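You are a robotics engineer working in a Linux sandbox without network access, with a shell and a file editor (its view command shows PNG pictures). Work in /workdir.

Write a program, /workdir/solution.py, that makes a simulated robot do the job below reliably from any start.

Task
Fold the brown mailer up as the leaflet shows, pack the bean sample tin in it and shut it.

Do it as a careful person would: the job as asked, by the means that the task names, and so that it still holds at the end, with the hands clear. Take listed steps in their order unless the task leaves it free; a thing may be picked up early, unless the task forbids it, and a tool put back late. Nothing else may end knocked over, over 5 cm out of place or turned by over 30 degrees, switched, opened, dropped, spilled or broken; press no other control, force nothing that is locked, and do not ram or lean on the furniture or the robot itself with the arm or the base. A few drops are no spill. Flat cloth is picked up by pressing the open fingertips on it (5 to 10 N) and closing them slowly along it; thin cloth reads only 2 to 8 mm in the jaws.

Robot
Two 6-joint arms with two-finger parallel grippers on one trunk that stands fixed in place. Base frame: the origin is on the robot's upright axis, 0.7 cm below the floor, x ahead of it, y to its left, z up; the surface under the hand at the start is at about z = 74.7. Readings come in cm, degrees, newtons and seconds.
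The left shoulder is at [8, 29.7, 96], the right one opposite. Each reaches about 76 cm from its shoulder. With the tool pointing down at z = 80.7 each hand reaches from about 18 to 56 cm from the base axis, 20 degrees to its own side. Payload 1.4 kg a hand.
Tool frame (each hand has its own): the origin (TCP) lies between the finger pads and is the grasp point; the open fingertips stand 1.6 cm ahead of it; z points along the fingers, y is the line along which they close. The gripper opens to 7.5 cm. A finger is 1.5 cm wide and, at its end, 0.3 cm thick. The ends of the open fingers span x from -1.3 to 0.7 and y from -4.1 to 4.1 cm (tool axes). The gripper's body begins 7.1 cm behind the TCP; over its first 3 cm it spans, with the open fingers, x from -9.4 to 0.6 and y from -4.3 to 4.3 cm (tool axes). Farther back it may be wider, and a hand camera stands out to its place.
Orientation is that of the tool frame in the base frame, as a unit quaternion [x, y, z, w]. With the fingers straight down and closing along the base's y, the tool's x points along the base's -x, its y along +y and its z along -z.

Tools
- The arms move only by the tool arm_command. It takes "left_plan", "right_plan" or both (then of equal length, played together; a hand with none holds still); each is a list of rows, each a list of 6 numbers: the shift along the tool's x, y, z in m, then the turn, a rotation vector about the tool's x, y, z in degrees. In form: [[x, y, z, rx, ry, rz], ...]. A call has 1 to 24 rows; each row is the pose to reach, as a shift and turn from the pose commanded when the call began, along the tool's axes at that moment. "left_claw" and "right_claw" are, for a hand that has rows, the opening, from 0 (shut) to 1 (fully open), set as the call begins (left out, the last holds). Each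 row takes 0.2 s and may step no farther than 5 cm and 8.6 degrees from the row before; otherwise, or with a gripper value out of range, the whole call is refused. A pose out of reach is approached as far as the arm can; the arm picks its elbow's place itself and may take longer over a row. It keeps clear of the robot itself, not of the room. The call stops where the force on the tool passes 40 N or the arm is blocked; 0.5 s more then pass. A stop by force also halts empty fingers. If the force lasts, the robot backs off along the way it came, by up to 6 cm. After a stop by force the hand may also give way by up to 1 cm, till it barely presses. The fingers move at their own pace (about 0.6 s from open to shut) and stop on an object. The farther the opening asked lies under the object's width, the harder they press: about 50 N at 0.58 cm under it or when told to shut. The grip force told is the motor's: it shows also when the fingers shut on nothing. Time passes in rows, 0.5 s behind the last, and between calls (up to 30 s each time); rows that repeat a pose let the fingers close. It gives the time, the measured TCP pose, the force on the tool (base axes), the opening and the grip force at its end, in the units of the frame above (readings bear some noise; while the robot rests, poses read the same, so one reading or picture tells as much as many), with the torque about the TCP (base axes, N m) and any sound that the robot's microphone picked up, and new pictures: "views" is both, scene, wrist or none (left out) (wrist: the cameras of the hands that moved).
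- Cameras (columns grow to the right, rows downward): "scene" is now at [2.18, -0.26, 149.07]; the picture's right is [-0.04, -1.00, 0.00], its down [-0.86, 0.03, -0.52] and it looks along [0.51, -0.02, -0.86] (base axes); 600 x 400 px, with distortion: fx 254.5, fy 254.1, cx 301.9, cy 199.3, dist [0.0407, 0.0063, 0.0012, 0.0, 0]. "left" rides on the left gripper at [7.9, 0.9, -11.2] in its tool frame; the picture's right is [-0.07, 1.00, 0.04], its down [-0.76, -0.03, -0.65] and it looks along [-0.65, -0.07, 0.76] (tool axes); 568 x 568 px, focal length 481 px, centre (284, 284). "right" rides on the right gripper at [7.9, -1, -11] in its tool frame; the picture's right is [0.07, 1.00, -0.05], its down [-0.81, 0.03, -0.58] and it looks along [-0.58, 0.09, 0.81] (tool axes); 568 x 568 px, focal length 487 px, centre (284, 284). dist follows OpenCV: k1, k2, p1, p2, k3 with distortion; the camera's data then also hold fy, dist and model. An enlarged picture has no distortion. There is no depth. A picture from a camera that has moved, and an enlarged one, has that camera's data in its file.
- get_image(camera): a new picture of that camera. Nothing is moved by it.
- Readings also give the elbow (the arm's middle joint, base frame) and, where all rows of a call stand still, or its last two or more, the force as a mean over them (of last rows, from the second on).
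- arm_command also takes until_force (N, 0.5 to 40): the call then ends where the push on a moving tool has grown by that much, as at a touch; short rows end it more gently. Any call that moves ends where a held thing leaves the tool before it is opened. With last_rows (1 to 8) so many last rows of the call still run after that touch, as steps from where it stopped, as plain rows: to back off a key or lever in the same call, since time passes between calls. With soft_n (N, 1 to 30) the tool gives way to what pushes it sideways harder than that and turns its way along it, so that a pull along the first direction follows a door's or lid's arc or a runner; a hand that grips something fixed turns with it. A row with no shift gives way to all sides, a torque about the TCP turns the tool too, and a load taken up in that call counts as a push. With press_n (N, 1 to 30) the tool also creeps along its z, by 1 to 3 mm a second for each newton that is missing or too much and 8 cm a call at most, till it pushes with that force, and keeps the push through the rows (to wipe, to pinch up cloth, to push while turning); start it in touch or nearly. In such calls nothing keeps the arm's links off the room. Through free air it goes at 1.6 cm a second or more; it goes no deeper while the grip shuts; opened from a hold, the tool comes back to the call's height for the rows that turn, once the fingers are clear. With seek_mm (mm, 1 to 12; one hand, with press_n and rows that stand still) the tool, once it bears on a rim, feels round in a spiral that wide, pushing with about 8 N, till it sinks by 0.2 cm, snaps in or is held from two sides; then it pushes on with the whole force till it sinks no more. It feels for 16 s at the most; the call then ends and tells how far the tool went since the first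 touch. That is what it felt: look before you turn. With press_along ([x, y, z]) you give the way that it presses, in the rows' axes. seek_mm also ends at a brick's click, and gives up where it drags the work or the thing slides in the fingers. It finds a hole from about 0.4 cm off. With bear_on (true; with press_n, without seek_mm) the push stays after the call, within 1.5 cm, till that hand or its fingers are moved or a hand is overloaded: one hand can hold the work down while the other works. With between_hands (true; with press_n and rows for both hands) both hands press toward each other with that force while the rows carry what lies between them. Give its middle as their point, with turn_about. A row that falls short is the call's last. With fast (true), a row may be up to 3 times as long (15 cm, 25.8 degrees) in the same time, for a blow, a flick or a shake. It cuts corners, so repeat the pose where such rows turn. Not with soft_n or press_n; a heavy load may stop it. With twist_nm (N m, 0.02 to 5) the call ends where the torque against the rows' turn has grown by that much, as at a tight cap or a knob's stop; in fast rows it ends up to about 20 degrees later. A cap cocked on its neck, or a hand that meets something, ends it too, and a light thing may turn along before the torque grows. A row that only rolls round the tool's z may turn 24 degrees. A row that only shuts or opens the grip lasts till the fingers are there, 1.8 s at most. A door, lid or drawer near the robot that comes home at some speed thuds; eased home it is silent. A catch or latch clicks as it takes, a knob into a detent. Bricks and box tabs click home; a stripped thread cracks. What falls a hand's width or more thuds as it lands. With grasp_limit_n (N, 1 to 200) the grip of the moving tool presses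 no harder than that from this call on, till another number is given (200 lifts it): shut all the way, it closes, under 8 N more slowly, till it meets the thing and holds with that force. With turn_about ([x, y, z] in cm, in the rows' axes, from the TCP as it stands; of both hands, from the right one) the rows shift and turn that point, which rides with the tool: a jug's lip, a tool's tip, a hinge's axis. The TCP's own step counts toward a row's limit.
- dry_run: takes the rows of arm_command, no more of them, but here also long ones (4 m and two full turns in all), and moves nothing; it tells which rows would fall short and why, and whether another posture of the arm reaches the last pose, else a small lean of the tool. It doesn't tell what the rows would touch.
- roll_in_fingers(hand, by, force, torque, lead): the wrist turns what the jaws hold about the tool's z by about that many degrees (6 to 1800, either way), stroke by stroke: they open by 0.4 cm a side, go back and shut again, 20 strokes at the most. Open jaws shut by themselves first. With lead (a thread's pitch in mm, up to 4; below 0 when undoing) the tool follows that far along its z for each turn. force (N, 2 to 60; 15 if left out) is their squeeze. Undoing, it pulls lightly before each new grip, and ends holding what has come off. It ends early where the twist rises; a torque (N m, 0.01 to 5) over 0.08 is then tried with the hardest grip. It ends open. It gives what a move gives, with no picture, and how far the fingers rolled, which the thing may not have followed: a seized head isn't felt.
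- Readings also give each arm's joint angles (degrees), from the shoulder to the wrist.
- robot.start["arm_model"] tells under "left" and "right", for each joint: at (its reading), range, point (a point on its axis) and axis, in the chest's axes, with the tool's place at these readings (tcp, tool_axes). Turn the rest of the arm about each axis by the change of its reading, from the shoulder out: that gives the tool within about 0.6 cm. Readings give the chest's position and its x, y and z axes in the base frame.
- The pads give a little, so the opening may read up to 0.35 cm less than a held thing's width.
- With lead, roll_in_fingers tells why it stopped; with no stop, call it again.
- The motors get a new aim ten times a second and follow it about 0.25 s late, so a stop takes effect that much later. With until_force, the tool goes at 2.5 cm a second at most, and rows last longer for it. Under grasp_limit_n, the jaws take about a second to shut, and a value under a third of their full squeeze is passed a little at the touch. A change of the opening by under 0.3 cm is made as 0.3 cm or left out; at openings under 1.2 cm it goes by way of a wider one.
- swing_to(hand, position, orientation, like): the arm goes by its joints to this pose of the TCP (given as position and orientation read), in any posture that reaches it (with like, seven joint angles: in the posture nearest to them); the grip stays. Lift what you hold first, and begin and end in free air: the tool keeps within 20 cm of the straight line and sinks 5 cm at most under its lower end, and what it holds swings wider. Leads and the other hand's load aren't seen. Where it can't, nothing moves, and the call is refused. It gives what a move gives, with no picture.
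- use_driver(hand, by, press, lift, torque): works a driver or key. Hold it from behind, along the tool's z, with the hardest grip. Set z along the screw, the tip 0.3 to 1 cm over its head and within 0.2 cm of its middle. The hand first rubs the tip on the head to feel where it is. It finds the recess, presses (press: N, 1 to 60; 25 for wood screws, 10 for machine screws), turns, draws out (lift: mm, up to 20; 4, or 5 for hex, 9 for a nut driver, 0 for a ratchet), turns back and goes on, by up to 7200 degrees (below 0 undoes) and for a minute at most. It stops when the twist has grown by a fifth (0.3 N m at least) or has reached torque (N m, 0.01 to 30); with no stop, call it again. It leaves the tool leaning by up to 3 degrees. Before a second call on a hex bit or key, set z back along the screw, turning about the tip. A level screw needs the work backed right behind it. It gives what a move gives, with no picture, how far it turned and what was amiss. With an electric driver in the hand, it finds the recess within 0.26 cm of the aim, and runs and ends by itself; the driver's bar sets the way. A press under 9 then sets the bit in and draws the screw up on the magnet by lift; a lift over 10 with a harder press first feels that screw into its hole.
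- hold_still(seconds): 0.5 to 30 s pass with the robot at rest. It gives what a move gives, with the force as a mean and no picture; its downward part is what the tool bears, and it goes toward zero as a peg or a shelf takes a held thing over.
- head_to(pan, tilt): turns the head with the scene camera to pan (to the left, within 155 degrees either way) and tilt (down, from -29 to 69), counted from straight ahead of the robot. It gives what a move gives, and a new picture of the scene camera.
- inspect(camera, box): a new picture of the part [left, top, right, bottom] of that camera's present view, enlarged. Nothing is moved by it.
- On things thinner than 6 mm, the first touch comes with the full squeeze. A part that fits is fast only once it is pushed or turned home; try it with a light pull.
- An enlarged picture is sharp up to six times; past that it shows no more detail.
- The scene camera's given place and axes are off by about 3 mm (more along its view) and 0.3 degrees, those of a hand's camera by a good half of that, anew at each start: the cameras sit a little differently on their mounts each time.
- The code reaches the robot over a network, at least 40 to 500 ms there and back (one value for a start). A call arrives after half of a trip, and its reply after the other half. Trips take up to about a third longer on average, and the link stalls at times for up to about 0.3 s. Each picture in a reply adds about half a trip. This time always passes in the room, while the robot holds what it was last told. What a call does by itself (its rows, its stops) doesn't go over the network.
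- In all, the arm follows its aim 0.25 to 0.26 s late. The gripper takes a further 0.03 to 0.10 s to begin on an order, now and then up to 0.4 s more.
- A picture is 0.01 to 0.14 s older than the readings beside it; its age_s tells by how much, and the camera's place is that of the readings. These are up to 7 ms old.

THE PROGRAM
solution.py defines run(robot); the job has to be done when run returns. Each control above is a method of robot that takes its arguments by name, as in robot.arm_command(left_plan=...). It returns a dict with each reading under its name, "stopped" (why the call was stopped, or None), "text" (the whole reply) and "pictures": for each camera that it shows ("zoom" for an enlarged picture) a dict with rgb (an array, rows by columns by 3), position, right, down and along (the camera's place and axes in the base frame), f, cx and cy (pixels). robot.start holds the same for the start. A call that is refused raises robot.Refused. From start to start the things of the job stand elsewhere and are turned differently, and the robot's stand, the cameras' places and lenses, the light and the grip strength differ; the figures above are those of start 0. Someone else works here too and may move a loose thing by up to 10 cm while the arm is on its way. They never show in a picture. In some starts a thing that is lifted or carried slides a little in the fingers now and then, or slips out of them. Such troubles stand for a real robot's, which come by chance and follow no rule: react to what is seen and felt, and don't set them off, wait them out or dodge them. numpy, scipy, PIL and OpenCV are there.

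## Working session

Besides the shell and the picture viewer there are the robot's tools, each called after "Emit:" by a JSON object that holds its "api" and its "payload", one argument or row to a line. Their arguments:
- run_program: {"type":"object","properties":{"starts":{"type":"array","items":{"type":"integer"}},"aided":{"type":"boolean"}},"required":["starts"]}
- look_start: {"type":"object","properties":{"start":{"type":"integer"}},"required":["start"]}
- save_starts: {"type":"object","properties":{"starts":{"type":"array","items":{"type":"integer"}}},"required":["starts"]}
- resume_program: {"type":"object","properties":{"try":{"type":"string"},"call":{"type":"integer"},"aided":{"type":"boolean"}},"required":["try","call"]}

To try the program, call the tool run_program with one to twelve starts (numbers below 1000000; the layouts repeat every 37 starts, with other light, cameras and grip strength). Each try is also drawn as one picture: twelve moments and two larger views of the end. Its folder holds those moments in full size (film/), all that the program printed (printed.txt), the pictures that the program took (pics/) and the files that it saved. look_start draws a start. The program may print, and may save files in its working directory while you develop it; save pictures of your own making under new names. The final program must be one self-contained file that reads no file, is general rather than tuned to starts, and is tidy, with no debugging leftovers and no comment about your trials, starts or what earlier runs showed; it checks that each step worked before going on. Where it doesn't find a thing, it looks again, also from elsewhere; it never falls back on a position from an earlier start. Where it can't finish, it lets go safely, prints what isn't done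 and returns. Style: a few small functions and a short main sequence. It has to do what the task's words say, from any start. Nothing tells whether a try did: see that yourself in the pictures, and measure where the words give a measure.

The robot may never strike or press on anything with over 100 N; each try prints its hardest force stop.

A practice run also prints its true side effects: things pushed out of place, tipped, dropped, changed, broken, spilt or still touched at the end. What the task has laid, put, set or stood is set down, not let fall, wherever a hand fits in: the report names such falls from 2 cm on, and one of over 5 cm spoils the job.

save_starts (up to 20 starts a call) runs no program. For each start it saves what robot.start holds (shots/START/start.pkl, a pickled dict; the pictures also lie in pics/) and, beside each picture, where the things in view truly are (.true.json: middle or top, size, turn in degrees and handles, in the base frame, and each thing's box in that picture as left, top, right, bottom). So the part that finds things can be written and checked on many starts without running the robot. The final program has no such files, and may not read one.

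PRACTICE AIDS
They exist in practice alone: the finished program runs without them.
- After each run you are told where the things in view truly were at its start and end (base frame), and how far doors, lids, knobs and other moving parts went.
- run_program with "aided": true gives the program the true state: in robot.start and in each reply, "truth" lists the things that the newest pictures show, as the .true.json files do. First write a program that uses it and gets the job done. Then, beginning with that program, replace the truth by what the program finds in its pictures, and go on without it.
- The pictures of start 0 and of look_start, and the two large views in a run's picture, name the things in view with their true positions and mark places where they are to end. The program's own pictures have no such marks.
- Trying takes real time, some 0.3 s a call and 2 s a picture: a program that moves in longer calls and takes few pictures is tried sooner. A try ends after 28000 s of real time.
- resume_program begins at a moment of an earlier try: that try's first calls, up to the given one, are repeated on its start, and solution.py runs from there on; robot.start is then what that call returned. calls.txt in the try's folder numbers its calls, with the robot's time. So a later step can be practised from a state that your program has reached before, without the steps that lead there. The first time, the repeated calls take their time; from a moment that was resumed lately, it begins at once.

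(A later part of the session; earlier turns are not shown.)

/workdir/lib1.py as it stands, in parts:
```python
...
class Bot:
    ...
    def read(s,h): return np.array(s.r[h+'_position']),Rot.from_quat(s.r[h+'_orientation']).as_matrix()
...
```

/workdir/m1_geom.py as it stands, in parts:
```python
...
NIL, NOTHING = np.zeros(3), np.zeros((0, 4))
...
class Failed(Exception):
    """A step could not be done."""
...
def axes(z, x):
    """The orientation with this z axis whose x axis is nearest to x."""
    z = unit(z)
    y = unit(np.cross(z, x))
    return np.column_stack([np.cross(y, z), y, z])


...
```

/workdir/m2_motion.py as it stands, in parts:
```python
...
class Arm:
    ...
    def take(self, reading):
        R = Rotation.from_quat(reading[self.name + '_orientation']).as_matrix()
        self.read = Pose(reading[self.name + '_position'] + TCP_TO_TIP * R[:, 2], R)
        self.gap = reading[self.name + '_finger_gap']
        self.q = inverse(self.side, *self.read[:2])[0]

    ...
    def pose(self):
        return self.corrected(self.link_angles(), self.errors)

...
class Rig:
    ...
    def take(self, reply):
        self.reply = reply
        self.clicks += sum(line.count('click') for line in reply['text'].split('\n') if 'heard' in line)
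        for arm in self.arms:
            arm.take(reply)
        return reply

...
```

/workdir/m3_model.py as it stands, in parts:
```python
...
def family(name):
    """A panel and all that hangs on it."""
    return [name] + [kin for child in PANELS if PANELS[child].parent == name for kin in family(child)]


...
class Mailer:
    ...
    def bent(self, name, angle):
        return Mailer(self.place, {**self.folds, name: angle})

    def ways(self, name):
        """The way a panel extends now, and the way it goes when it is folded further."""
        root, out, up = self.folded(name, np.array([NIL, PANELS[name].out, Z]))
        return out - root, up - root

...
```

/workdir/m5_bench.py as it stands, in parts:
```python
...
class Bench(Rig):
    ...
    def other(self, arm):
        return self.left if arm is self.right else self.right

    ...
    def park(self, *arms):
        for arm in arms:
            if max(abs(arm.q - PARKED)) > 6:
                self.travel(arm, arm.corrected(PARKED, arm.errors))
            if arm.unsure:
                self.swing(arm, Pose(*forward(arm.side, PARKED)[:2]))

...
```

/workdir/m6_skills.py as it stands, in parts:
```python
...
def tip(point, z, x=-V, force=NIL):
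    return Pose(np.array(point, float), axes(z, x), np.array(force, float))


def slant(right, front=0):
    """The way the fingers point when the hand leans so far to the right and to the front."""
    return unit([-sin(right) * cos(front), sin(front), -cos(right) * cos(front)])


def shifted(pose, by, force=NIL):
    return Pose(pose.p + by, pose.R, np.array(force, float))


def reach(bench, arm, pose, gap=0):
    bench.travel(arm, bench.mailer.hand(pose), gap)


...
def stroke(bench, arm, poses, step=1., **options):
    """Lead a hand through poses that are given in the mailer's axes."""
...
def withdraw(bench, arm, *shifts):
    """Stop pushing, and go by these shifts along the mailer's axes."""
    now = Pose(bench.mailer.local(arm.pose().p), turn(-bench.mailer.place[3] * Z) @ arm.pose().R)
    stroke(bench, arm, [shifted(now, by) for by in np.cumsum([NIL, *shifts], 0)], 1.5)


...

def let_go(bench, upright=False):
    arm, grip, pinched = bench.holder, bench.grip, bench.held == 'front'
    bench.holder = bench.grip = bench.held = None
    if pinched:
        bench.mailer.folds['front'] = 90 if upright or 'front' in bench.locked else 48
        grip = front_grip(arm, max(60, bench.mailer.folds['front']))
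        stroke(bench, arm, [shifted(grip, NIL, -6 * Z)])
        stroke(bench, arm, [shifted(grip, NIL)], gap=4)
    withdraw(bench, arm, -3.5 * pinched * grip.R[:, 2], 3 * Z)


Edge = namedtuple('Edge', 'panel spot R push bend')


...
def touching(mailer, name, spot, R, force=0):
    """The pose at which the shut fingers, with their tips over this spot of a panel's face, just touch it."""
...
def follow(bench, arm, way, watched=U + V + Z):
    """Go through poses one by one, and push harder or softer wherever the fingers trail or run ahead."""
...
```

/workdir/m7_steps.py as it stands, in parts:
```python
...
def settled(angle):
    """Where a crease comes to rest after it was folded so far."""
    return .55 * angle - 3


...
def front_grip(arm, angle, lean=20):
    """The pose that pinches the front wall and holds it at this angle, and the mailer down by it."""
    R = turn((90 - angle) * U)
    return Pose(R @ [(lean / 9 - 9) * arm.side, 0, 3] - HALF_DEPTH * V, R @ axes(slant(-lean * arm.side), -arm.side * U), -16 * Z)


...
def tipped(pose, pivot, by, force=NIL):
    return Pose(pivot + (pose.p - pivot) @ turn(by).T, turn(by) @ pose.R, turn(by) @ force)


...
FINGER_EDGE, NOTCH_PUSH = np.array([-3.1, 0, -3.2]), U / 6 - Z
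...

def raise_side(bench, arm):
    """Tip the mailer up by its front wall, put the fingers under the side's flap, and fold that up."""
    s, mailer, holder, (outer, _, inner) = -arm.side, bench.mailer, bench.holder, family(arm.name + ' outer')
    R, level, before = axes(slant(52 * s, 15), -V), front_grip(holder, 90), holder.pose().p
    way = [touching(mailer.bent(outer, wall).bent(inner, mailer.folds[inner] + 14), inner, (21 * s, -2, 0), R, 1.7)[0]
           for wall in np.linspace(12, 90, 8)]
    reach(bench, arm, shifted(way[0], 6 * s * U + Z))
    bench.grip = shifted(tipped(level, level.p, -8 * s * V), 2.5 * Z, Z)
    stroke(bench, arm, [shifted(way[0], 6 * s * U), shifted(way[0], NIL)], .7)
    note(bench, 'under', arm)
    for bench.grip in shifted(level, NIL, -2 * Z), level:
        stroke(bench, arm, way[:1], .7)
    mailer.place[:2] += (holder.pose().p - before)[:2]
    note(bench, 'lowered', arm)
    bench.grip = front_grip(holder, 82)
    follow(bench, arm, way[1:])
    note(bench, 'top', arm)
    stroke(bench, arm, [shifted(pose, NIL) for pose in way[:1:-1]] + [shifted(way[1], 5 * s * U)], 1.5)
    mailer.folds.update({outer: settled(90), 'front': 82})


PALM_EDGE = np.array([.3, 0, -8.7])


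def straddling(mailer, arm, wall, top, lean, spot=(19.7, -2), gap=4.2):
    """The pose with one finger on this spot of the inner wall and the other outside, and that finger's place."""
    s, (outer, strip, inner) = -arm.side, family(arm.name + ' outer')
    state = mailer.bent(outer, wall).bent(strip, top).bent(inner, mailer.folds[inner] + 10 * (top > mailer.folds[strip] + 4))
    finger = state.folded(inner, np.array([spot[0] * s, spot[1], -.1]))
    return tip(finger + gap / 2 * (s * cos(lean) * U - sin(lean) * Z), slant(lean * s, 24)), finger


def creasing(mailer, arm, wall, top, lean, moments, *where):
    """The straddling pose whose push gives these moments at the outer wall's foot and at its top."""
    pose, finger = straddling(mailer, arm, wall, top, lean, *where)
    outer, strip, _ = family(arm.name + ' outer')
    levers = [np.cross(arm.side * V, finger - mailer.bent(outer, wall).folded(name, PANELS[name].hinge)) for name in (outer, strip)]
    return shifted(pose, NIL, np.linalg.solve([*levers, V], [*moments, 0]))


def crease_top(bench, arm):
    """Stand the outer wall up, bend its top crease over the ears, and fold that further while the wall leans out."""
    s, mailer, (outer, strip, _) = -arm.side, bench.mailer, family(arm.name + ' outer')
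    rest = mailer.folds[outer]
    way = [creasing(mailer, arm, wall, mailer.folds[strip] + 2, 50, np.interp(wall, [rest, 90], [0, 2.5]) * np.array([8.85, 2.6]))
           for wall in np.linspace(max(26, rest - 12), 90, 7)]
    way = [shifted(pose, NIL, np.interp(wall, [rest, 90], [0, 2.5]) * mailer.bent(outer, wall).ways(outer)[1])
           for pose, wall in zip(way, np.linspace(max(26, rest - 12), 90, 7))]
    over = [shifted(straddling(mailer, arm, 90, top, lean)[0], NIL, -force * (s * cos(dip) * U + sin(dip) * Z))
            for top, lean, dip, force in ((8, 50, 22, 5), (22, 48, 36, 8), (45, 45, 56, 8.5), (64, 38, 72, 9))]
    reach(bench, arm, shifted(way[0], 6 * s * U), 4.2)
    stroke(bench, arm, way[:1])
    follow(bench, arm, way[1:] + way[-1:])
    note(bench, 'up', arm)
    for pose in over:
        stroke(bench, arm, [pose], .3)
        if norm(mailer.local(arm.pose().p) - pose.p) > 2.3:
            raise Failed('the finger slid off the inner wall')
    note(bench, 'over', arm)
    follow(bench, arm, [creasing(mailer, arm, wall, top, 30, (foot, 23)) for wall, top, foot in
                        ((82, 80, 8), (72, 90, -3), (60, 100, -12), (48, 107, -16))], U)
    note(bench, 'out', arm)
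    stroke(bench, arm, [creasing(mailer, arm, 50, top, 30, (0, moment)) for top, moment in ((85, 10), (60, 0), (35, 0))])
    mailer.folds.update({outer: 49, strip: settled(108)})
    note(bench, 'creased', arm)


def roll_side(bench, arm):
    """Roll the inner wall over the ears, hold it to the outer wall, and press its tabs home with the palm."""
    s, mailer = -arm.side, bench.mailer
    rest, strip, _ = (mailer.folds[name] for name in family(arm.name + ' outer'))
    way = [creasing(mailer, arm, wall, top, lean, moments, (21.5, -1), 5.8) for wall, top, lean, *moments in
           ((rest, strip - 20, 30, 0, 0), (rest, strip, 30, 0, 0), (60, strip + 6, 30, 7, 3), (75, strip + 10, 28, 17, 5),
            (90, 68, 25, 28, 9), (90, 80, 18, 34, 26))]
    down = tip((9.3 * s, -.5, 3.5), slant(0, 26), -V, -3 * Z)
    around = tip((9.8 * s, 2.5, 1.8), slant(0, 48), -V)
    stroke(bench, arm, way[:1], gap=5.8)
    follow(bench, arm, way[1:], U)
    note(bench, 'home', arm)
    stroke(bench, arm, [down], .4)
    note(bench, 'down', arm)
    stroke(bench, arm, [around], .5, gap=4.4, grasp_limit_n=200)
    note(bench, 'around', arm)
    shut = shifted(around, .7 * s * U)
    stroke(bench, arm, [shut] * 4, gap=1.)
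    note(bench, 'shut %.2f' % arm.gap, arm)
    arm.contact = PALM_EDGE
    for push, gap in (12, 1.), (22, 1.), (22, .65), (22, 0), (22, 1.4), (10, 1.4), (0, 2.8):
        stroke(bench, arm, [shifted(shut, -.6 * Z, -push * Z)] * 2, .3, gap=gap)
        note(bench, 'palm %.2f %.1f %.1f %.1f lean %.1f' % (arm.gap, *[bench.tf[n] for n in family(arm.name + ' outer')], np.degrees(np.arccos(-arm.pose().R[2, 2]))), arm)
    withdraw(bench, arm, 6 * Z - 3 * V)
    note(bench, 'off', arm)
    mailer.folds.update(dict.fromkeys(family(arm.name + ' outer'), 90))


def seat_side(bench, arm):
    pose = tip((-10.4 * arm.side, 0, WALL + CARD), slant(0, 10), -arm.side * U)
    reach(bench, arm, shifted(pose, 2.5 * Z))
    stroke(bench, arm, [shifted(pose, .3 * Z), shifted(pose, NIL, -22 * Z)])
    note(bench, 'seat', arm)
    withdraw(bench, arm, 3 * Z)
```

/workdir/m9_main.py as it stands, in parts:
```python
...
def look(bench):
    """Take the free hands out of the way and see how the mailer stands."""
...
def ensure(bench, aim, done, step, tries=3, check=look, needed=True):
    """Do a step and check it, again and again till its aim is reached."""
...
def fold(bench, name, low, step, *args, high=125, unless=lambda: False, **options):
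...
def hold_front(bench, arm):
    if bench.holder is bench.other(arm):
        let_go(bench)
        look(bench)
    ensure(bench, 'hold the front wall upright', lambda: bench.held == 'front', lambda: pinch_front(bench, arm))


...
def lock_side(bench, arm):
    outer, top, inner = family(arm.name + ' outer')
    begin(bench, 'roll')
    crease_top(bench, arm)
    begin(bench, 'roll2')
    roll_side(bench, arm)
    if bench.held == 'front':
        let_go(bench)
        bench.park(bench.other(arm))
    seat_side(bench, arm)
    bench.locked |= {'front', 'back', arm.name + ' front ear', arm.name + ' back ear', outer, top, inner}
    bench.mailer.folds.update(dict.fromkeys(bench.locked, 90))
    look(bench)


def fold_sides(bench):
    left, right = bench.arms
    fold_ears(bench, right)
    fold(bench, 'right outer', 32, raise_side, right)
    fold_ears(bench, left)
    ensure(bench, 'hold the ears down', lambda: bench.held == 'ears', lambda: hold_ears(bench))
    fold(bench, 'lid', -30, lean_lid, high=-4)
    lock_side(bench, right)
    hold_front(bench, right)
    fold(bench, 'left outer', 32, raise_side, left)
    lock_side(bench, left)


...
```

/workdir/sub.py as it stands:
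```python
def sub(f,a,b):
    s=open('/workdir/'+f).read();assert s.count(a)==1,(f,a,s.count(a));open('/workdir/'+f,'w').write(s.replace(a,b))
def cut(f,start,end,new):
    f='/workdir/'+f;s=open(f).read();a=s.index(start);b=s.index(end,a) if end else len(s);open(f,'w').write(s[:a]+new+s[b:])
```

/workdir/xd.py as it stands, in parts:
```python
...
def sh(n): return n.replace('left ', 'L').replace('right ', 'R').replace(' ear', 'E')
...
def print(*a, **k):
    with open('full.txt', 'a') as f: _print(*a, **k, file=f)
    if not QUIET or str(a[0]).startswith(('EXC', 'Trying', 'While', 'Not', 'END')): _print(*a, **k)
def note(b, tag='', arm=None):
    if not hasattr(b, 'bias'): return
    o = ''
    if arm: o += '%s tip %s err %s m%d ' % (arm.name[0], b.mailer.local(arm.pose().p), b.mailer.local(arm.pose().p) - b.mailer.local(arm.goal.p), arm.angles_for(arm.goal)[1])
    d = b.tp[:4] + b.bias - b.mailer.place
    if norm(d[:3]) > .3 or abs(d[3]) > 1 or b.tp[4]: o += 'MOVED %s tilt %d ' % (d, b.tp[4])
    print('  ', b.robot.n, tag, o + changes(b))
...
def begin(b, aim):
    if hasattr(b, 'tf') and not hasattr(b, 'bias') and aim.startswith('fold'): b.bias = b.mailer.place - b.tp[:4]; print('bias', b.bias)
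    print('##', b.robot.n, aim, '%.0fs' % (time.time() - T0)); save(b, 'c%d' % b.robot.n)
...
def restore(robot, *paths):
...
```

```bash
cd /workdir && cat m8_shut.py m6_tidy.py; cat ft; ./ft 090 13 | tail -30; ls runs/090_start13 runs/090_start13/film | head -40
```

```text
# ---------------------------------------------------------------- the tin

def tin_grip(bench):
    """The ease with which the right hand can take the tin, its lean, and its pose."""
    things = np.vstack([bench.fence, bench.mailer.balls()])

    def option(tilt, lean, flip):
        pose = Pose(bench.tin[:3] + (1 + abs(tilt) / 40) * Z,
                    turn((bench.tin[3] + flip) * Z) @ turn(tilt * U) @ axes(slant(lean), U))
        margin = min(bench.right.angles_for(shifted(pose, up * Z))[1] for up in (0, 6))
        return min(margin / 8, ball_gap(bench.right.balls(pose, 7.5), things) / 1.5), lean, pose
    return first_good((option(*each) for each in product((0, 8, -8, 15, -15), (15, 8, 22), (0, 180))), lambda found: found[0])


def take_tin(bench, arm, take):
    bench.travel(arm, shifted(take, 6 * Z), 7.5)
    pic = bench.robot.get_image(camera=arm.name)['pictures'][arm.name]
    seen = fit_tin(true_picture(arm, pic), bench.tin)
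    print('  tin', bench.tin, seen)
    if seen is None or norm(seen[:2] - bench.tin[:2]) > .9 or abs(sin(seen[3] - bench.tin[3])) > .15:
        raise Failed('the tin is not where it was')
    take = shifted(take, (seen - bench.tin)[:3] * .7)
    if not (bench.move({arm: [take]}, 1.) and bench.move({arm: [take] * 8}, gap=0, grasp_limit_n=45)
            and abs(arm.gap - TIN[1]) < .5):
        raise Failed('the tin is not in the fingers')
    balls, bench.tin = tin_balls(bench.tin), None
    arm.load = np.column_stack([(balls[:, :3] - take.p) @ take.R, balls[:, 3]])
    if not bench.move({arm: [shifted(take, 6 * Z)]}, 1.):
        raise Failed('the tin slipped')


def pack_tin(bench):
    arm, (ease, lean, take) = bench.right, tin_grip(bench)
    if ease < .7:
        return slide_tin(bench, bench.mailer.footprint() + [0, 0, 0, 3])
    put = Pose(np.array([-1, 0, 1.6]), turn(7 * U) @ axes(slant(lean), U))
    take_tin(bench, arm, take)
    reach(bench, arm, shifted(put, 8 * Z - V), None)
    stroke(bench, arm, [shifted(put, .7 * Z)])
    stroke(bench, arm, [shifted(put, NIL, -4 * Z)], .3)
    note(bench, 'put %.2f' % arm.gap, arm)
    arm.load = NOTHING
    stroke(bench, arm, [put] * 4, gap=6.3)
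    stroke(bench, arm, [shifted(put, 8 * Z - V)], 1.5)


# ---------------------------------------------------------------- shutting

def fold_wing(bench, arm):
    s = -arm.side
    plan = plan_sweep(bench, arm, arm.name + ' wing', (13.9 * s, 18.6, 0), overfold(bench, arm.name + ' wing', 166), 3.5, give={'lid': 3.5})
    hold(bench, bench.other(arm), [(u * s, -.5, CARD + TIN[2]) for u in (-2, -4)], plan.way, 20,
         bench.mailer.swept(plan.name, 166))
    sweep(bench, arm, plan, 88)


def hold_ridge(bench):
    bear_down(bench, bench.left, tip((-10.6, 1, WALL + CARD), slant(-35, 10), -V, -25 * Z))
    note(bench, 'ridge', bench.left)


def lower_lid(bench):
    hold_ridge(bench)
    sweep(bench, bench.right, plan_sweep(bench, bench.right, 'lid', (-1, 24.5, 0), 86, 2.4), 48)


def tuck_in(bench):
    """Fold the tuck flap round the front wall's edge, lift the lid by it, and lead it in behind the wall."""
    arm, mailer = bench.right, bench.mailer
    rest, tuck = mailer.folds['lid'], mailer.folds['tuck']
    path = [(rest - 8, tuck, 0, 0), (rest, tuck, 0, 0), (rest / 2 + 43, tuck, 1.5, 0), (87 - tuck / 9, tuck + 10, 4, 0)]
    path += [row for row in ((87, 35, 5.5, 0), (85, 58, 6, 0), (81, 75, 6, -1)) if row[1] > tuck + 15]
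    path += [(76, 85, 5.5, -1.5), (69, 94, 5, -1.5), (59, 104, 4.5, -1.5), (54, 118, 4.5, -1), (60, 122, 4.5, 1),
             (67, 120, 4.5, 2.5)]
    states = [mailer.bent('lid', lid).bent('tuck', tuck) for lid, tuck, _, _ in path]
    hold_ridge(bench)
    way = plan_fold(bench, arm, 'tuck', (-3, 30.4, 0), states, [push for _, _, push, _ in path])
    way = [shifted(pose, NIL, pose.force + row[3] * state.ways('tuck')[0]) for pose, state, row in zip(way, states, path)]
    reach(bench, arm, shifted(way[0], -3 * way[0].R[:, 2]))
    stroke(bench, arm, way[:4], .6)
    follow(bench, arm, way[4:], V + Z)
    withdraw(bench, arm, 1.5 * Z - V, Z - 2 * V)
    mailer.folds.update(lid=75, tuck=99)


def press_lid(bench):
    way = [pushing(bench.mailer, 'lid', a, (0, 22.5, 0), axes(slant(20, 10), -V), 0)
           for a in (bench.mailer.folds['lid'] - 10, bench.mailer.folds['lid'], 90)]
    reach(bench, bench.right, way[0])
    stroke(bench, bench.right, [way[1], shifted(way[2], NIL, -16 * Z)], .5)
    note(bench, 'pressed', bench.right)
    withdraw(bench, bench.right, 4 * Z)
    bench.mailer.folds.update(lid=90, tuck=90)


# ---------------------------------------------------------------- making room

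RIGHT_HAND_ROOM = np.array([[28, -2, 2, 7], [33, -2, 2, 7]])
DRAG_SPOTS = [*product(['base'], (0, 7, -7), [0]), *product(['back'], (0, 7, -7), [9.5]), *product(['lid'], (0, 7, -7), [19]),
              ('left outer', -14, 0), ('left inner', -21, 0), ('right outer', 14, 0), ('right inner', 21, 0)]


def ridge(arm):
    return np.array([-10.5 * arm.side, 0, WALL + CARD])


def placed(mailer, balls):
    return np.column_stack([mailer.world(balls[:, :3]), balls[:, 3]])


def choose_station(bench):
    """Where the blank should lie: on the table, in reach of both arms, and with room beside the leaflet."""
    def cost(place):
        mailer = Mailer(place)
        inland = bench.inland(mailer.world(np.array([[12, 0, 0], [9, -5, 0], [-18, -10, 0]])))
        lacks = [2.5 - ball_gap(mailer.footprint(), bench.fence), 3 - min(inland)]
        return np.sum(np.clip(lacks, 0, None) ** 2) + np.sum(((mailer.place - [41, 2, place[2], -90]) / [2, 7, 1, 5]) ** 2)
    return np.array(min(product((40, 41, 42), range(-7, 17), [bench.mailer.place[2]], (-93, -90, -88)), key=cost))


def slide_path(start, goal, clearance):
    """Places along the table from start to goal, by a detour if the straight way has too little clearance."""
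    def path(shift, share):
        via = (start + goal) / 2 + [*shift, 0, share * (goal[3] - start[3])]
        return np.vstack([np.linspace(start, via, 6)[:-1], np.linspace(via, goal, 6)])
    wanted = min(1.5, clearance(start), clearance(goal)) - .5
    return first_good((path(*option) for option in product(sorted(product(range(-12, 13, 4), repeat=2), key=norm), (0, .4, -.4))),
                      lambda places: min(map(clearance, places)) - wanted + 1)


def blank_path(bench, things):
    return slide_path(bench.mailer.place, bench.station,
                      lambda place: min(ball_gap(Mailer(place).footprint(), things), bench.inland(place[:3]) - 9))


def sliding(places, spot, R, force):
    """The poses of a fingertip that bears on a spot of a thing and slides it through these places."""
    points = np.array([Mailer(place).world(np.array(spot)) for place in places])
    pulls = [NIL, *(.42 * step / max(norm(step), .02) for step in np.diff(points, axis=0))]
    return ([Pose(points[0] + 3 * Z, R), Pose(points[0], R)] + [Pose(p, R, force * (pull - Z)) for p, pull in zip(points, pulls)]
            + [Pose(points[-1], R, -force * Z), Pose(points[-1], R), Pose(points[-1] + 3 * Z, R)])


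def way_ease(bench, arm, way):
    things = np.vstack([bench.fence, bench.mailer.balls()])
    things = things[things[:, 2] + things[:, 3] > way[1].p[2] + 1]
    return min(min(arm.angles_for(pose)[1] / 10, bench.room(arm, pose, things, True) / 2.5, bench.inland(pose.p) / 2)
               for pose in way[::2])


def slide(bench, ways):
    """Go along sliding ways, and at their ends pull harder till the fingers have got there."""
    def go(parts):
        if not bench.move(parts, 1.):
            raise Failed('a hand was stopped while it slid something')
    for arm, way in ways.items():
        bench.travel(arm, way[0], 0)
    go({arm: way[1:3] for arm, way in ways.items()})
    ends = {arm: shifted(way[-4], arm.pose().p - way[2].p, way[-4].force) for arm, way in ways.items()}
    go({arm: way[3:-3] for arm, way in ways.items()})
    for _ in range(6):
        misses = {arm: np.clip(end.p - arm.pose().p, -1, 1) * (U + V) for arm, end in ends.items()}
        if max(map(norm, misses.values())) < .25:
            break
        go({arm: [arm.goal._replace(force=arm.goal.force + 1.3 * miss)] for arm, miss in misses.items()})
    go({arm: [shifted(pose, (arm.pose().p - pose.p) * (U + V), pose.force) for pose in way[-3:]] for arm, way in ways.items()})
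    bench.park(*ways)


def drag_mailer(bench):
    """Press both hands on level parts of the mailer and slide it a part of its way to the station."""
    places = blank_path(bench, np.vstack([bench.fence, tin_balls(bench.tin)]))
    places = places[abs(places[:, 3] - places[0, 3]) < 42]
    spots = [bench.mailer.folded(name, np.array([u, v, CARD])) for name, u, v in DRAG_SPOTS]
    spots = [spot for spot in spots if spot[2] < 1] + [ridge(arm) for arm in bench.arms if arm.name + ' top' in bench.locked]

    def ways(arm):
        hands = [axes(turn(-90 * Z) @ slant(-20 * arm.side, front), turn(roll * Z) @ -U)
                 for roll, front in product((0, 70, -70), (15, 0, 30))]
        found = [first_good((sliding(places, spot, R, 12) for R in hands), lambda way: way_ease(bench, arm, way)) for spot in spots]
        return [(way, min(1, way_ease(bench, arm, way))) for way in found]

    def merit(pair):
        (left, a), (right, b) = pair
        gap = min(ball_gap(bench.left.balls(left[k]), bench.right.balls(right[k])) for k in (0, -1))
        return (30 * min(a, b, gap / 9) - abs(norm(left[1].p - right[1].p) - 22)
                - norm(bench.mailer.local((left[1].p + right[1].p) / 2) - 5 * V) / 2)
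    (left, _), (right, _) = best = max(product(*map(ways, bench.arms)), key=merit)
    print('  drag', places[-1], bench.mailer.local(left[1].p), bench.mailer.local(right[1].p), round(merit(best)))
    slide(bench, {bench.left: left, bench.right: right})


def slide_tin(bench, keep_out):
    """Press a fingertip on the tin and slide it towards the right arm, to a place outside these balls."""
    card = np.vstack([bench.mailer.footprint(), bench.fence])
    goals = [np.array([x, y, *bench.tin[2:]]) for x, y in product(range(30, 76, 2), range(-44, 16, 2))]
    goals = [goal for goal in goals if bench.inland(tin_balls(goal)[:, :3]).min() > 3 and ball_gap(tin_balls(goal), keep_out) > 1.5]
    goals.sort(key=lambda goal: abs(norm(goal[:2] - shoulder(-1)[:2]) - 42) + norm(goal - bench.tin) / 2)

    def ways():
        for goal in goals[:40:4]:
            places = slide_path(bench.tin, goal, lambda place: min(ball_gap(tin_balls(place), card), bench.inland(place[:3]) - 3))
            for lean, arm, roll in product((15, 30, 45, 58), bench.arms[::-1], (0, 80, -80)):
                out = unit((places[5, :3] - shoulder(arm.side)) * (U + V))
                yield arm, sliding(places, TIN[2] * Z, axes(sin(lean) * out - cos(lean) * Z, -out) @ turn(roll * Z), 10)
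    arm, way = first_good(ways(), lambda option: way_ease(bench, *option) / 1.5)
    print('  slide', arm.name, way[1].p, way[-2].p, way[0].R[:, 2], round(way_ease(bench, arm, way), 1))
    slide(bench, {arm: way})
#!/bin/sh
# ft run start [from-pattern] [to-pattern]; T=1 shows traces, VI=1 vision
sed -n "/${3:-bias\|^from}/,/${4:-^END}/p" /workdir/runs/$1_start$2/full.txt | grep -v '^EXC\|^END' | if [ -n "$T" ]; then cat; else grep -v '~ x'; fi | if [ -n "$VI" ]; then cat; else sed 's/| vision.*//'; fi | sed 's/out of reach, approached as far as the arm can//; s/  */ /g; s/\[ /[/g; s/\. / /g; s/\.\]/]/g; s/ \]/]/g; s/-0 /0 /g; s/ tilt 0//; s/fold the //; s/\([^0-9]\)0\./\1./g' | cut -c1-${W:-170}
from 089_start13/c442 .02999999999999403
 448 home r tip [8.5 -1.1 5.7] err [-.7 -.1 -0] m51 Router=89 Rtop=77 Rinner=16 
 449 down r tip [8.8 -1.3 3.2] err [-.5 -.8 -.3] m59 front=91 back=85 Rtop=93 Rinner=36 
 450 around r tip [8.9 1.4 1.3] err [-.9 -1.1 -.5] m42 back=86 Rtop=96 Rinner=50 
 451 shut 1.20 r tip [10.2 1.8 1.7] err [-.3 -.7 -.1] m41 Rtop=69 Rinner=107 LfrontE=97 
 452 palm 1.20 90.1 69.3 107.2 lean 46.8 r tip [10.2 1.9 1.7] err [-.3 -.6 .5] m41 
 453 palm 1.18 90.1 69.4 107.2 lean 45.9 r tip [10.5 1.5 1.1] err [0 -1 -.1] m41 
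 454 palm .99 90.4 68.9 109.4 lean 46.3 r tip [10.5 1.8 1.4] err [0 -.7 .2] m41 
 455 palm .84 90.3 70.5 109.6 lean 46.3 r tip [10.5 1.7 1.4] err [0 -.8 .2] m41 
 456 palm 1.47 90.0 69.7 109.0 lean 46.7 r tip [10.3 1.8 1.5] err [-.2 -.7 .3] m41 
 457 palm 1.47 90.0 69.6 108.9 lean 47.1 r tip [10.1 2 1.7] err [-.4 -.5 .5] m41 
 458 palm 2.75 89.8 69.6 108.9 lean 48.6 r tip [9.6 2.5 2.1] err [-.9 0 .9] m41 
 459 off r tip [9.5 -.3 8.3] err [-.1 .2 .2] m38 
 462 seat r tip [10.5 -.3 6.4] err [.1 -.3 -.2] m47 
 LOOK 0 moved [0 .2 .8] 
## 466 one side 239s
runs/090_start13:
c466.ck
calls.txt
film
film.png
full.txt
log.pkl
pics
printed.txt
shots.pkl
solution.py

runs/090_start13/film:
00_1001s.png
01_1001s.png
02_1056s.png
03_1056s.png
04_1056s.png
05_1111s.png
06_1111s.png
07_1167s.png
08_1167s.png
09_1167s.png
10_1167s.png
11_1167s.png
```

```bash
cd /workdir && cat sub.py && cat > e.py <<'EOF'
from sub import *
cut('m7_steps.py', "    arm.contact = PALM_EDGE\n", "    withdraw(bench, arm, 6 * Z - 3 * V)\n", "    begin(bench, 'shut')\n    experiment(bench, arm, shut)\n") if False else None
s=open('m7_steps.py').read()
a=s.index("    arm.contact = PALM_EDGE\n"); b=s.index("    withdraw(bench, arm, 6 * Z - 3 * V)\n")
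s=s[:a]+"    begin(bench, 'shut')\n    experiment(bench, arm, shut)\n"+s[b:]
open('m7_steps.py','w').write(s)
EOF
python3 e.py; cat > x7.py <<'EOF'
def state(b,tag,arm):
    print('  ',b.robot.n,tag,'gap %.2f'%arm.gap,' '.join('%s%s=%.1f'%('' if n in b.fresh else '?',sh(n),b.tf[n]) for n in ['front','back',*family(arm.name+' outer'),arm.name+' front ear',arm.name+' back ear']),'clicks',b.clicks)
def experiment(b,arm,shut):
    g=b.grip
    b.take(b.robot.head_to(pan=12,tilt=56))
    for push,along in (22,0),(22,8),(16,8),(14,0),(10,0),(7,0),(4,0):
        b.grip=g._replace(force=push*NOTCH_PUSH+along*V)
        stroke(b,arm,[shut]*2,gap=1.1);state(b,'notch %d %d'%(push,along),arm)
        stroke(b,arm,[shut]*4,gap=.7);state(b,'squeezed',arm)
def main(robot):
    bench=b=restore(robot,'089_start13/c442');left,right=b.arms
    roll_side(b,right);seat_side(b,right);look(b)
    begin(b,'one side')
EOF
./mk x7.py
```

```text
def sub(f,a,b):
    s=open('/workdir/'+f).read();assert s.count(a)==1,(f,a,s.count(a));open('/workdir/'+f,'w').write(s.replace(a,b))
def cut(f,start,end,new):
    f='/workdir/'+f;s=open(f).read();a=s.index(start);b=s.index(end,a) if end else len(s);open(f,'w').write(s[:a]+new+s[b:])
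```

Emit:
{"api": "resume_program", "payload": {
  "try": "089_start13",
  "call": 442,
  "aided": true
}}

```text
start 13: the program ran to its end; ended at 1172 s after 30 calls; force stops 0; side effects: roast box right side is still touched; roast box right inner is still touched; roast box left front ear is still touched; roast box left dust is still touched; roast box left back ear is still touched; picture: runs/091_start13/film.png
truly, at the start (base frame, cm): brown mailer middle [37.8, 7.5, 74.4], turned -59.0 degrees; bean sample tin middle [61.8, -21.2, 75.9], turned -91.0 degrees; brown mailer inside top [38.2, 7.7, 74.5], turned -59.0 degrees; brown mailer left outer wall middle [30.6, 19.5, 74.4], turned to 0.0 degrees (shut 90.0, open 0.0); brown mailer left front ear middle [22.6, 14.1, 74.4], turned to -0.0 degrees (shut 90.0, open 0.0); brown mailer left wall top middle [28.8, 22.5, 74.4], turned to 0.0 degrees (shut 90.0, open 0.0); brown mailer front wall middle [29.4, 2.5, 74.4], turned to 0.0 degrees (shut 90.0, open 0.0); brown mailer left inner wall middle [27.0, 25.4, 74.4], turned to 0.0 degrees (shut 90.0, open 0.0); brown mailer left back ear middle [39.1, 24.0, 74.4], turned to 0.0 degrees (shut 90.0, open 0.0); brown mailer back wall middle [46.2, 12.6, 74.4], turned to -0.0 degrees (shut 90.0, open 0.0); brown mailer right outer wall middle [45.1, -4.5, 74.4], turned to 0.0 degrees (shut 90.0, open 0.0); brown mailer left lid wing middle [48.4, 28.0, 74.4], turned to 0.0 degrees (shut 90.0, open 0.0); brown mailer right front ear middle [36.5, -9.0, 74.4], turned to -0.0 degrees (shut 90.0, open 0.0); brown mailer lid middle [54.5, 17.5, 74.4], turned to -0.0 degrees (shut 90.0, open 0.0); brown mailer right back ear middle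 [53.1, 1.0, 74.4], turned to 0.0 degrees (shut 90.0, open 0.0); brown mailer right wall top middle [46.9, -7.5, 74.4], turned to 0.0 degrees (shut 90.0, open 0.0)
truly, at the end (base frame, cm): brown mailer middle [48.5, -3.8, 82.7], turned -45.0 degrees; brown mailer right outer wall middle [54.4, -9.1, 90.6], turned to 90.4 degrees (shut 90.0, open 0.0); brown mailer right wall top middle [53.5, -7.5, 93.2], turned to 79.1 degrees (shut 90.0, open 0.0); brown mailer right front ear middle [51.4, -11.4, 91.0], turned to 90.0 degrees (shut 90.0, open 0.0); brown mailer left front ear middle [37.2, 2.4, 80.2], turned to 59.5 degrees (shut 90.0, open 0.0); brown mailer left outer wall middle [39.8, 5.1, 76.4], turned to 8.9 degrees (shut 90.0, open 0.0); brown mailer left back ear middle [43.7, 8.6, 78.7], turned to 44.3 degrees (shut 90.0, open 0.0); brown mailer back wall middle [53.1, 2.1, 84.4], turned to 84.0 degrees (shut 90.0, open 0.0); brown mailer front wall middle [42.7, -6.8, 86.4], turned to 87.4 degrees (shut 90.0, open 0.0); brown mailer left lid wing middle [46.6, 16.0, 85.7], turned to -4.2 degrees (shut 90.0, open 0.0); brown mailer right lid wing middle [61.3, 0.8, 97.4], turned to 1.2 degrees (shut 90.0, open 0.0); brown mailer lid middle [53.9, 8.3, 91.5], turned to -23.9 degrees (shut 90.0, open 0.0); brown mailer tuck flap middle [55.6, 14.9, 97.8], turned to -0.0 degrees (shut 90.0, open 0.0); leaflet middle [79.7, 23.9, 87.5], turned -76.0 degrees
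truly, parts that move: brown mailer left outer wall turns from 90 (shut) to 0 (open) degrees: 0 at the start, 0 to 9 on the way, 8.9 at the end; brown mailer left front ear turns from 90 (shut) to 0 (open) degrees: -0 at the start, -0 to 97.6 on the way, 59.5 at the end; brown mailer left wall top turns from 90 (shut) to 0 (open) degrees: 0 at the start, 0 to 17.9 on the way, 14.7 at the end; brown mailer front wall turns from 90 (shut) to 0 (open) degrees: 0 at the start, 0 to 92 on the way, 87.4 at the end; brown mailer left inner wall turns from 90 (shut) to 0 (open) degrees: 0 at the start, 0 to 5.5 on the way, 4.3 at the end; brown mailer left back ear turns from 90 (shut) to 0 (open) degrees: 0 at the start, 0 to 94.4 on the way, 44.3 at the end; brown mailer back wall turns from 90 (shut) to 0 (open) degrees: -0 at the start, -0 to 87.6 on the way, 84 at the end; brown mailer right outer wall turns from 90 (shut) to 0 (open) degrees: 0 at the start, 0 to 90.5 on the way, 90.4 at the end
EXC Failed('the right hand was stopped') [('main', 1824), ('seat_side', 1458), ('stroke', 902)]
END 104s
```

```bash
cd /workdir && ./ft 091 13
```

```text
from 089_start13/c442 .02999999999999403
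 448 home r tip [8.5 -1.1 5.7] err [-.7 -.1 -0] m51 Router=89 Rtop=77 Rinner=16 
 449 down r tip [8.8 -1.3 3.2] err [-.5 -.8 -.3] m59 front=91 back=85 Rtop=93 Rinner=36 
 450 around r tip [8.9 1.4 1.3] err [-.9 -1.1 -.5] m42 back=86 Rtop=96 Rinner=50 
 451 shut 1.22 r tip [10.2 1.8 1.6] err [-.3 -.7 -.2] m41 back=85 Rtop=69 Rinner=107 LfrontE=97 
## 451 shut 28s
 453 notch 22 0 gap 1.20 front=91.2 back=85.0 Router=90.4 Rtop=68.7 Rinner=107.7 RfrontE=90.8 ?RbackE=84.7 clicks 0
 454 squeezed gap .88 front=91.2 back=84.9 Router=90.2 Rtop=69.9 Rinner=110.2 RfrontE=89.8 ?RbackE=84.7 clicks 0
 455 notch 22 8 gap 1.09 front=91.2 back=84.8 Router=89.8 Rtop=72.6 Rinner=106.4 RfrontE=89.6 ?RbackE=84.7 clicks 0
 456 squeezed gap .86 front=91.2 back=84.9 Router=89.9 Rtop=73.4 Rinner=106.8 RfrontE=89.6 ?RbackE=84.7 clicks 0
 457 notch 16 8 gap 1.07 front=91.2 back=84.4 Router=89.7 Rtop=78.3 Rinner=100.9 RfrontE=89.6 ?RbackE=84.7 clicks 0
 458 squeezed gap .92 front=91.2 back=84.4 Router=89.7 Rtop=78.9 Rinner=101.4 RfrontE=89.6 ?RbackE=84.7 clicks 0
 459 notch 14 0 gap 1.11 front=91.2 back=84.6 Router=89.7 Rtop=79.3 Rinner=99.9 RfrontE=89.6 ?RbackE=84.7 clicks 0
 460 squeezed gap .90 front=91.2 back=84.6 Router=89.8 Rtop=79.8 Rinner=100.6 RfrontE=89.6 ?RbackE=84.7 clicks 0
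 461 notch 10 0 gap 1.11 front=91.2 back=84.5 Router=89.6 Rtop=80.2 Rinner=99.1 RfrontE=89.6 ?RbackE=84.7 clicks 0
 >> heard: click, click
 462 squeezed gap .90 front=91.1 back=86.9 Router=89.7 Rtop=82.1 Rinner=98.3 RfrontE=89.6 ?RbackE=84.7 clicks 2
 463 notch 7 0 gap 1.11 front=91.2 back=87.5 Router=89.6 Rtop=82.2 Rinner=97.2 RfrontE=89.6 ?RbackE=84.7 clicks 2
 464 squeezed gap .90 front=91.2 back=87.5 Router=89.7 Rtop=83.0 Rinner=97.4 RfrontE=89.6 ?RbackE=84.7 clicks 2
 465 notch 4 0 gap 1.11 front=91.2 back=87.5 Router=89.6 Rtop=83.0 Rinner=96.3 RfrontE=89.6 ?RbackE=84.7 clicks 2
 466 squeezed gap .90 front=90.9 back=87.5 Router=89.7 Rtop=84.0 Rinner=96.4 RfrontE=89.6 ?RbackE=84.7 clicks 2
 467 off r tip [13.7 -1.7 6.2] err [3.3 -1.2 -1.7] m38 MOVED [-2.4 -3.6 2.5 -5] tilt 10 back=88 Rtop=84 Rinner=96 Louter=6 LbackE=49 LfrontE=83 
 >> the left forearm leant on something, up to 8 N
 >> the left forearm leant on something, up to 4 N
 >> stopped in row 3 (right hand): the arm was blocked; the commanded pose is now the measured one
```

```bash
cd /workdir
cat > e.py <<'EOF'
from sub import *
f='m7_steps.py'
sub(f,"PALM_EDGE = np.array([.3, 0, -8.7])\n\n\n","")
cut(f,"    way = [creasing(mailer, arm, wall, mailer.folds[strip] + 2, 50","    over = [shifted(straddling",
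"""    way = [shifted(straddling(mailer, arm, wall, mailer.folds[strip] + 2, 50)[0], NIL,
                   np.interp(wall, [rest, 90], [0, 2.5]) * mailer.bent(outer, wall).ways(outer)[1])
           for wall in np.linspace(max(26, rest - 12), 90, 7)]
""")
cut(f,"    shut = shifted(around, .7 * s * U)\n","def seat_side",
'''    shut, clicks = shifted(around, .7 * s * U), bench.clicks
    stroke(bench, arm, [shut] * 4, gap=.7)
    note(bench, 'shut %.2f' % arm.gap, arm)
    for push, along in (15, 5), (11, -4), (9, 4), (7, -3), (12, 8), (6, -2), (4, 0):
        if bench.held == 'ears':
            bench.grip = bench.grip._replace(force=push * NOTCH_PUSH + along * V)
        for gap in 1.1, .7:
            if bench.clicks < clicks + 2:
                stroke(bench, arm, [shut] * 3, gap=gap)
                state(bench, 'cycle', arm)
    stroke(bench, arm, [shut] * 2, gap=3)
    withdraw(bench, arm, 6 * Z - 3 * V)
    state(bench, 'off', arm)
    mailer.folds.update(dict.fromkeys(family(arm.name + ' outer'), 90))


''')
sub(f,'hold it to the outer wall, and press its tabs home with the palm.','and squeeze it to the outer wall till its tabs click home.')
cut(f,"def raise_side","def straddling",'''def pinch_side(bench):
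    """Hold the mailer down by its finished right wall."""
    arm, grip = bench.right, tip((10.5, -1.3, 2.5), slant(0, 20), -V, -18 * Z)
    reach(bench, arm, shifted(grip, -7 * grip.R[:, 2]), 4)
    stroke(bench, arm, [shifted(grip, NIL)])
    stroke(bench, arm, [shifted(grip, NIL)] * 5, gap=0, grasp_limit_n=200)
    if not .6 < arm.gap < 1.3:
        raise Failed('the right wall is not in the fingers')
    stroke(bench, arm, [grip])
    bench.holder, bench.grip, bench.held = arm, grip, 'side'
    note(bench, 'side %.2f' % arm.gap, arm)


def raise_side(bench, arm):
    """Tip the mailer up by the wall that is held, put the fingers under the side's flap, and fold that up."""
    s, mailer, holder, (outer, strip, inner) = -arm.side, bench.mailer, bench.holder, family(arm.name + ' outer')
    R, before = axes(slant(52 * s, 15), -V), holder.pose().p
    level = front_grip(holder, 90) if bench.held == 'front' else bench.grip
    way = [touching(mailer.bent(outer, wall).bent(inner, mailer.folds[inner] + 14), inner, (21 * s, -2, 0), R, 1.7)[0]
           for wall in np.linspace(12, 90, 8)]
    reach(bench, arm, shifted(way[0], 6 * s * U + Z))
    bench.grip = shifted(tipped(level, level.p, -8 * s * V), 2.5 * Z, Z)
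    stroke(bench, arm, [shifted(way[0], 6 * s * U), shifted(way[0], NIL)], .7)
    note(bench, 'under', arm)
    for bench.grip in shifted(level, NIL, -2 * Z), level:
        stroke(bench, arm, way[:1], .7)
    mailer.place[:2] += (holder.pose().p - before)[:2]
    note(bench, 'lowered', arm)
    if bench.held == 'front':
        bench.grip, mailer.folds['front'] = front_grip(holder, 82), 82
    follow(bench, arm, way[1:])
    note(bench, 'top', arm)
    stroke(bench, arm, [shifted(pose, NIL) for pose in way[:1:-1]] + [shifted(way[1], 5 * s * U)], 1.5)
    mailer.folds[outer] = settled(90)


''')
cut('m6_skills.py',"def let_go","Edge = namedtuple",'''def let_go(bench, upright=False):
    arm, grip, held = bench.holder, bench.grip, bench.held
    bench.holder = bench.grip = bench.held = None
    if held == 'front':
        bench.mailer.folds['front'] = 90 if upright else 48
        grip = front_grip(arm, max(60, bench.mailer.folds['front']))
    if held in ('front', 'side'):
        stroke(bench, arm, [shifted(grip, NIL, -6 * Z)])
        stroke(bench, arm, [shifted(grip, NIL)], gap=4)
    withdraw(bench, arm, -3.5 * (held in ('front', 'side')) * grip.R[:, 2], 3 * Z)


''')
f='m9_main.py'
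sub(f,"""    if bench.held == 'front':
        let_go(bench)
        bench.park(bench.other(arm))
    seat_side""","    seat_side")
sub(f,"    hold_front(bench, right)\n    fold(bench, 'left outer'","    ensure(bench, 'hold the right wall', lambda: bench.held == 'side', lambda: pinch_side(bench))\n    fold(bench, 'left outer'")
sub(f,"    bench.mailer.folds.update(dict.fromkeys(bench.locked, 90))\n","    bench.mailer.folds.update(dict.fromkeys(bench.locked, 90))\n    let_go(bench)\n")
open('xd.py','a').write('''def state(b,tag,arm):
    if hasattr(b,'tf'): print('  ',b.robot.n,tag,'%.2f'%arm.gap,' '.join('%s%.1f'%('' if n in b.fresh else '?',b.tf[n]) for n in ['front','back',*family(arm.name+' outer')]),'clicks',b.clicks)
''')
EOF
python3 e.py; cat > x7.py <<'EOF'
def main(robot):
    bench=b=restore(robot,'089_start13/c442');left,right=b.arms
    global crease_top
    keep=crease_top; crease_top=lambda *a:None
    lock_side(b,right); crease_top=keep
    ensure(bench, 'hold the right wall', lambda: bench.held == 'side', lambda: pinch_side(bench))
    fold(bench, 'left outer', 32, raise_side, left)
    lock_side(bench, left)
    begin(b,'box')
EOF
./mk x7.py
```

```text
(no output)
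```

Emit:
{"api": "resume_program", "payload": {
  "try": "089_start13",
  "call": 442,
  "aided": true
}}

```text
start 13: the program ran to its end; ended at 1358 s after 114 calls; force stops 0; side effects: none; picture: runs/092_start13/film.png
truly, at the start (base frame, cm): brown mailer middle [37.8, 7.5, 74.4], turned -59.0 degrees; bean sample tin middle [61.8, -21.2, 75.9], turned -91.0 degrees; brown mailer inside top [38.2, 7.7, 74.5], turned -59.0 degrees; brown mailer left outer wall middle [30.6, 19.5, 74.4], turned to 0.0 degrees (shut 90.0, open 0.0); brown mailer left front ear middle [22.6, 14.1, 74.4], turned to -0.0 degrees (shut 90.0, open 0.0); brown mailer left wall top middle [28.8, 22.5, 74.4], turned to 0.0 degrees (shut 90.0, open 0.0); brown mailer front wall middle [29.4, 2.5, 74.4], turned to 0.0 degrees (shut 90.0, open 0.0); brown mailer left inner wall middle [27.0, 25.4, 74.4], turned to 0.0 degrees (shut 90.0, open 0.0); brown mailer left back ear middle [39.1, 24.0, 74.4], turned to 0.0 degrees (shut 90.0, open 0.0); brown mailer back wall middle [46.2, 12.6, 74.4], turned to -0.0 degrees (shut 90.0, open 0.0); brown mailer right outer wall middle [45.1, -4.5, 74.4], turned to 0.0 degrees (shut 90.0, open 0.0); brown mailer left lid wing middle [48.4, 28.0, 74.4], turned to 0.0 degrees (shut 90.0, open 0.0); brown mailer right front ear middle [36.5, -9.0, 74.4], turned to -0.0 degrees (shut 90.0, open 0.0); brown mailer lid middle [54.5, 17.5, 74.4], turned to -0.0 degrees (shut 90.0, open 0.0); brown mailer right back ear middle [53.1, 1.0, 74.4], turned to 0.0 degrees (shut 90.0, open 0.0); brown mailer right wall top middle [46.9, -7.5, 74.4], turned to 0.0 degrees (shut 90.0, open 0.0)
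truly, at the end (base frame, cm): brown mailer middle [40.9, 0.6, 74.4], turned -90.0 degrees; bean sample tin middle [49.9, -32.1, 75.9], turned -92.0 degrees; brown mailer inside top [41.3, 0.6, 74.5], turned -90.0 degrees
truly, parts that move: brown mailer left outer wall turns from 90 (shut) to 0 (open) degrees: 0 at the start, 0 to 91.7 on the way, 51.6 at the end; brown mailer left front ear turns from 90 (shut) to 0 (open) degrees: -0 at the start, -0 to 104 on the way, 91.4 at the end; brown mailer left wall top turns from 90 (shut) to 0 (open) degrees: 0 at the start, 0 to 95.5 on the way, 47.6 at the end; brown mailer front wall turns from 90 (shut) to 0 (open) degrees: 0 at the start, 0 to 92 on the way, 77.6 at the end; brown mailer left inner wall turns from 90 (shut) to 0 (open) degrees: 0 at the start, 0 to 110.4 on the way, 65.1 at the end; brown mailer left back ear turns from 90 (shut) to 0 (open) degrees: 0 at the start, 0 to 109.5 on the way, 93.3 at the end; brown mailer back wall turns from 90 (shut) to 0 (open) degrees: -0 at the start, -0 to 87.1 on the way, 77.7 at the end; brown mailer right outer wall turns from 90 (shut) to 0 (open) degrees: 0 at the start, 0 to 90.3 on the way, 86.1 at the end
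END 403s
```

```bash
cd /workdir && ./ft 092 13
```

```text
from 089_start13/c442 .02999999999999403
## 442 roll 3s
## 442 roll2 3s
 448 home r tip [8.5 -1.1 5.8] err [-.7 -.1 -0] m51 Router=89 Rtop=77 Rinner=16 
 449 down r tip [8.8 -1.3 3.2] err [-.5 -.8 -.3] m59 front=91 back=85 Rtop=93 Rinner=36 
 450 around r tip [8.9 1.4 1.3] err [-.9 -1.1 -.5] m42 back=86 Rtop=96 Rinner=49 
 451 shut .90 r tip [10.4 1.8 1.7] err [-.1 -.7 -.1] m41 Rtop=69 Rinner=111 LfrontE=98 
 452 cycle 1.11 91.2 85.1 89.8 69.6 108.2 clicks 0
 453 cycle .90 91.2 85.1 90.0 69.5 110.5 clicks 0
 454 cycle 1.09 91.2 85.6 89.9 69.3 109.3 clicks 0
 455 cycle .86 91.2 85.6 90.0 69.5 110.5 clicks 0
 456 cycle 1.07 90.9 85.2 89.9 69.4 109.1 clicks 0
 457 cycle .88 90.9 85.2 90.0 69.2 110.8 clicks 0
 458 cycle 1.15 90.7 85.9 89.8 69.6 107.4 clicks 0
 459 cycle .88 90.7 85.9 90.0 70.0 110.1 clicks 0
 460 cycle 1.11 84.9 84.8 89.9 69.4 109.1 clicks 0
 461 cycle .92 83.5 85.0 90.0 69.6 110.4 clicks 0
 462 cycle 1.11 83.5 86.7 89.9 69.4 109.3 clicks 0
 463 cycle .90 83.5 86.9 90.0 69.8 110.3 clicks 0
 464 cycle 1.13 83.5 86.9 89.9 69.4 109.3 clicks 0
 465 cycle .90 83.5 86.9 90.0 69.9 110.2 clicks 0
 467 off 3.00 83.5 86.9 89.9 69.4 109.2 clicks 0
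 470 seat r tip [10.5 -.5 6.4] err [.1 -.5 -.2] m47 MOVED [-.4 .4 0 -2.1] front=84 back=87 Rinner=108 
 LOOK 0 moved [-.4 .4 -2.1] LfrontE=92 
## 477 hold the right wall 108s
 483 side .84 r tip [10.5 -1.3 2.6] err [0 0 .1] m61 Rinner=112 
 LOOK 1 moved [0 .1 .1] 
## 484 left outer 126s
 487 under l tip [-21.4 -2.1 1.4] err [-.1 -.1 0] m34 MOVED [0 .3 3.9 .2] tilt 7 
 489 lowered l tip [-20.8 -1.9 1.6] err [.2 -.2 .2] m34 MOVED [.1 .2 .2 -.3] tilt 1 Louter=13 Ltop=8 Linner=7 
 496 top l tip [-10.3 -2 10.1] err [-.1 0 -.2] m41 MOVED [.1 .2 .1 -.4] tilt 1 back=86 Louter=90 
 LOOK 2 moved [0 .1 -.3] Louter=44 Ltop=1 Linner=1 
## 499 roll 196s
 509 up l tip [-12.1 -1.9 7.6] err [.1 .1 .2] m30 Louter=90 
 513 over l tip [-10 -2.5 5.5] err [.1 -.5 -.6] m33 back=85 Ltop=80 Linner=10 LbackE=97 LfrontE=95 
 517 out l tip [-13.1 -2.6 5.4] err [1.4 -.6 .6] m34 Louter=68 Ltop=96 Linner=6 LbackE=93 LfrontE=86 
 518 creased l tip [-16.8 -1.9 6.4] err [0 .1 -.1] m35 Louter=52 Ltop=53 Linner=2 
## 518 roll2 263s
 524 home l tip [-8.8 -1.6 5.2] err [.4 -.6 -.6] m45 Louter=90 Ltop=87 Linner=13 LfrontE=90 
 525 down l tip [-8.5 -1 3.2] err [.8 -.5 -.3] m53 front=85 Ltop=90 Linner=38 
 526 around l tip [-9 1.5 1.4] err [.8 -1 -.4] m37 Linner=58 
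 527 shut .86 l tip [-10.3 2.1 1.7] err [.2 -.4 -.1] m35 Ltop=70 Linner=110 LbackE=90 
 528 cycle 1.07 84.6 84.9 89.9 69.3 109.7 clicks 0
 529 cycle .86 84.5 84.9 89.9 70.3 109.7 clicks 0
 530 cycle 1.07 84.4 84.8 89.9 69.4 109.3 clicks 0
 531 cycle .90 84.3 84.8 89.9 70.1 109.9 clicks 0
 532 cycle 1.11 84.2 84.8 89.9 69.4 109.3 clicks 0
 533 cycle .90 84.1 84.8 89.9 70.1 110.0 clicks 0
 534 cycle 1.11 84.0 84.8 89.9 69.4 109.3 clicks 0
 535 cycle .88 84.0 84.8 89.9 70.1 110.0 clicks 0
 536 cycle 1.11 83.9 84.8 89.9 69.4 109.3 clicks 0
 537 cycle .88 83.8 84.8 89.9 70.1 109.9 clicks 0
 538 cycle 1.11 83.7 84.7 89.9 69.4 109.3 clicks 0
 539 cycle .88 83.6 84.7 89.9 70.1 110.0 clicks 0
 540 cycle 1.11 83.6 84.7 89.9 69.3 109.4 clicks 0
 541 cycle .90 83.6 84.7 90.0 70.0 110.0 clicks 0
 543 off 3.00 83.6 84.7 89.9 69.4 109.3 clicks 0
 546 seat l tip [-9.8 -.5 6.2] err [.6 -.5 -.4] m49 Louter=57 Ltop=48 Linner=70 LfrontE=96 
 LOOK 3 moved [-.1 -.9 .2] front=78 back=78 Router=86 Rtop=50 Rinner=61 RfrontE=88 Louter=52 Linner=65 LbackE=93 LfrontE=91 
## 555 box 403s
```

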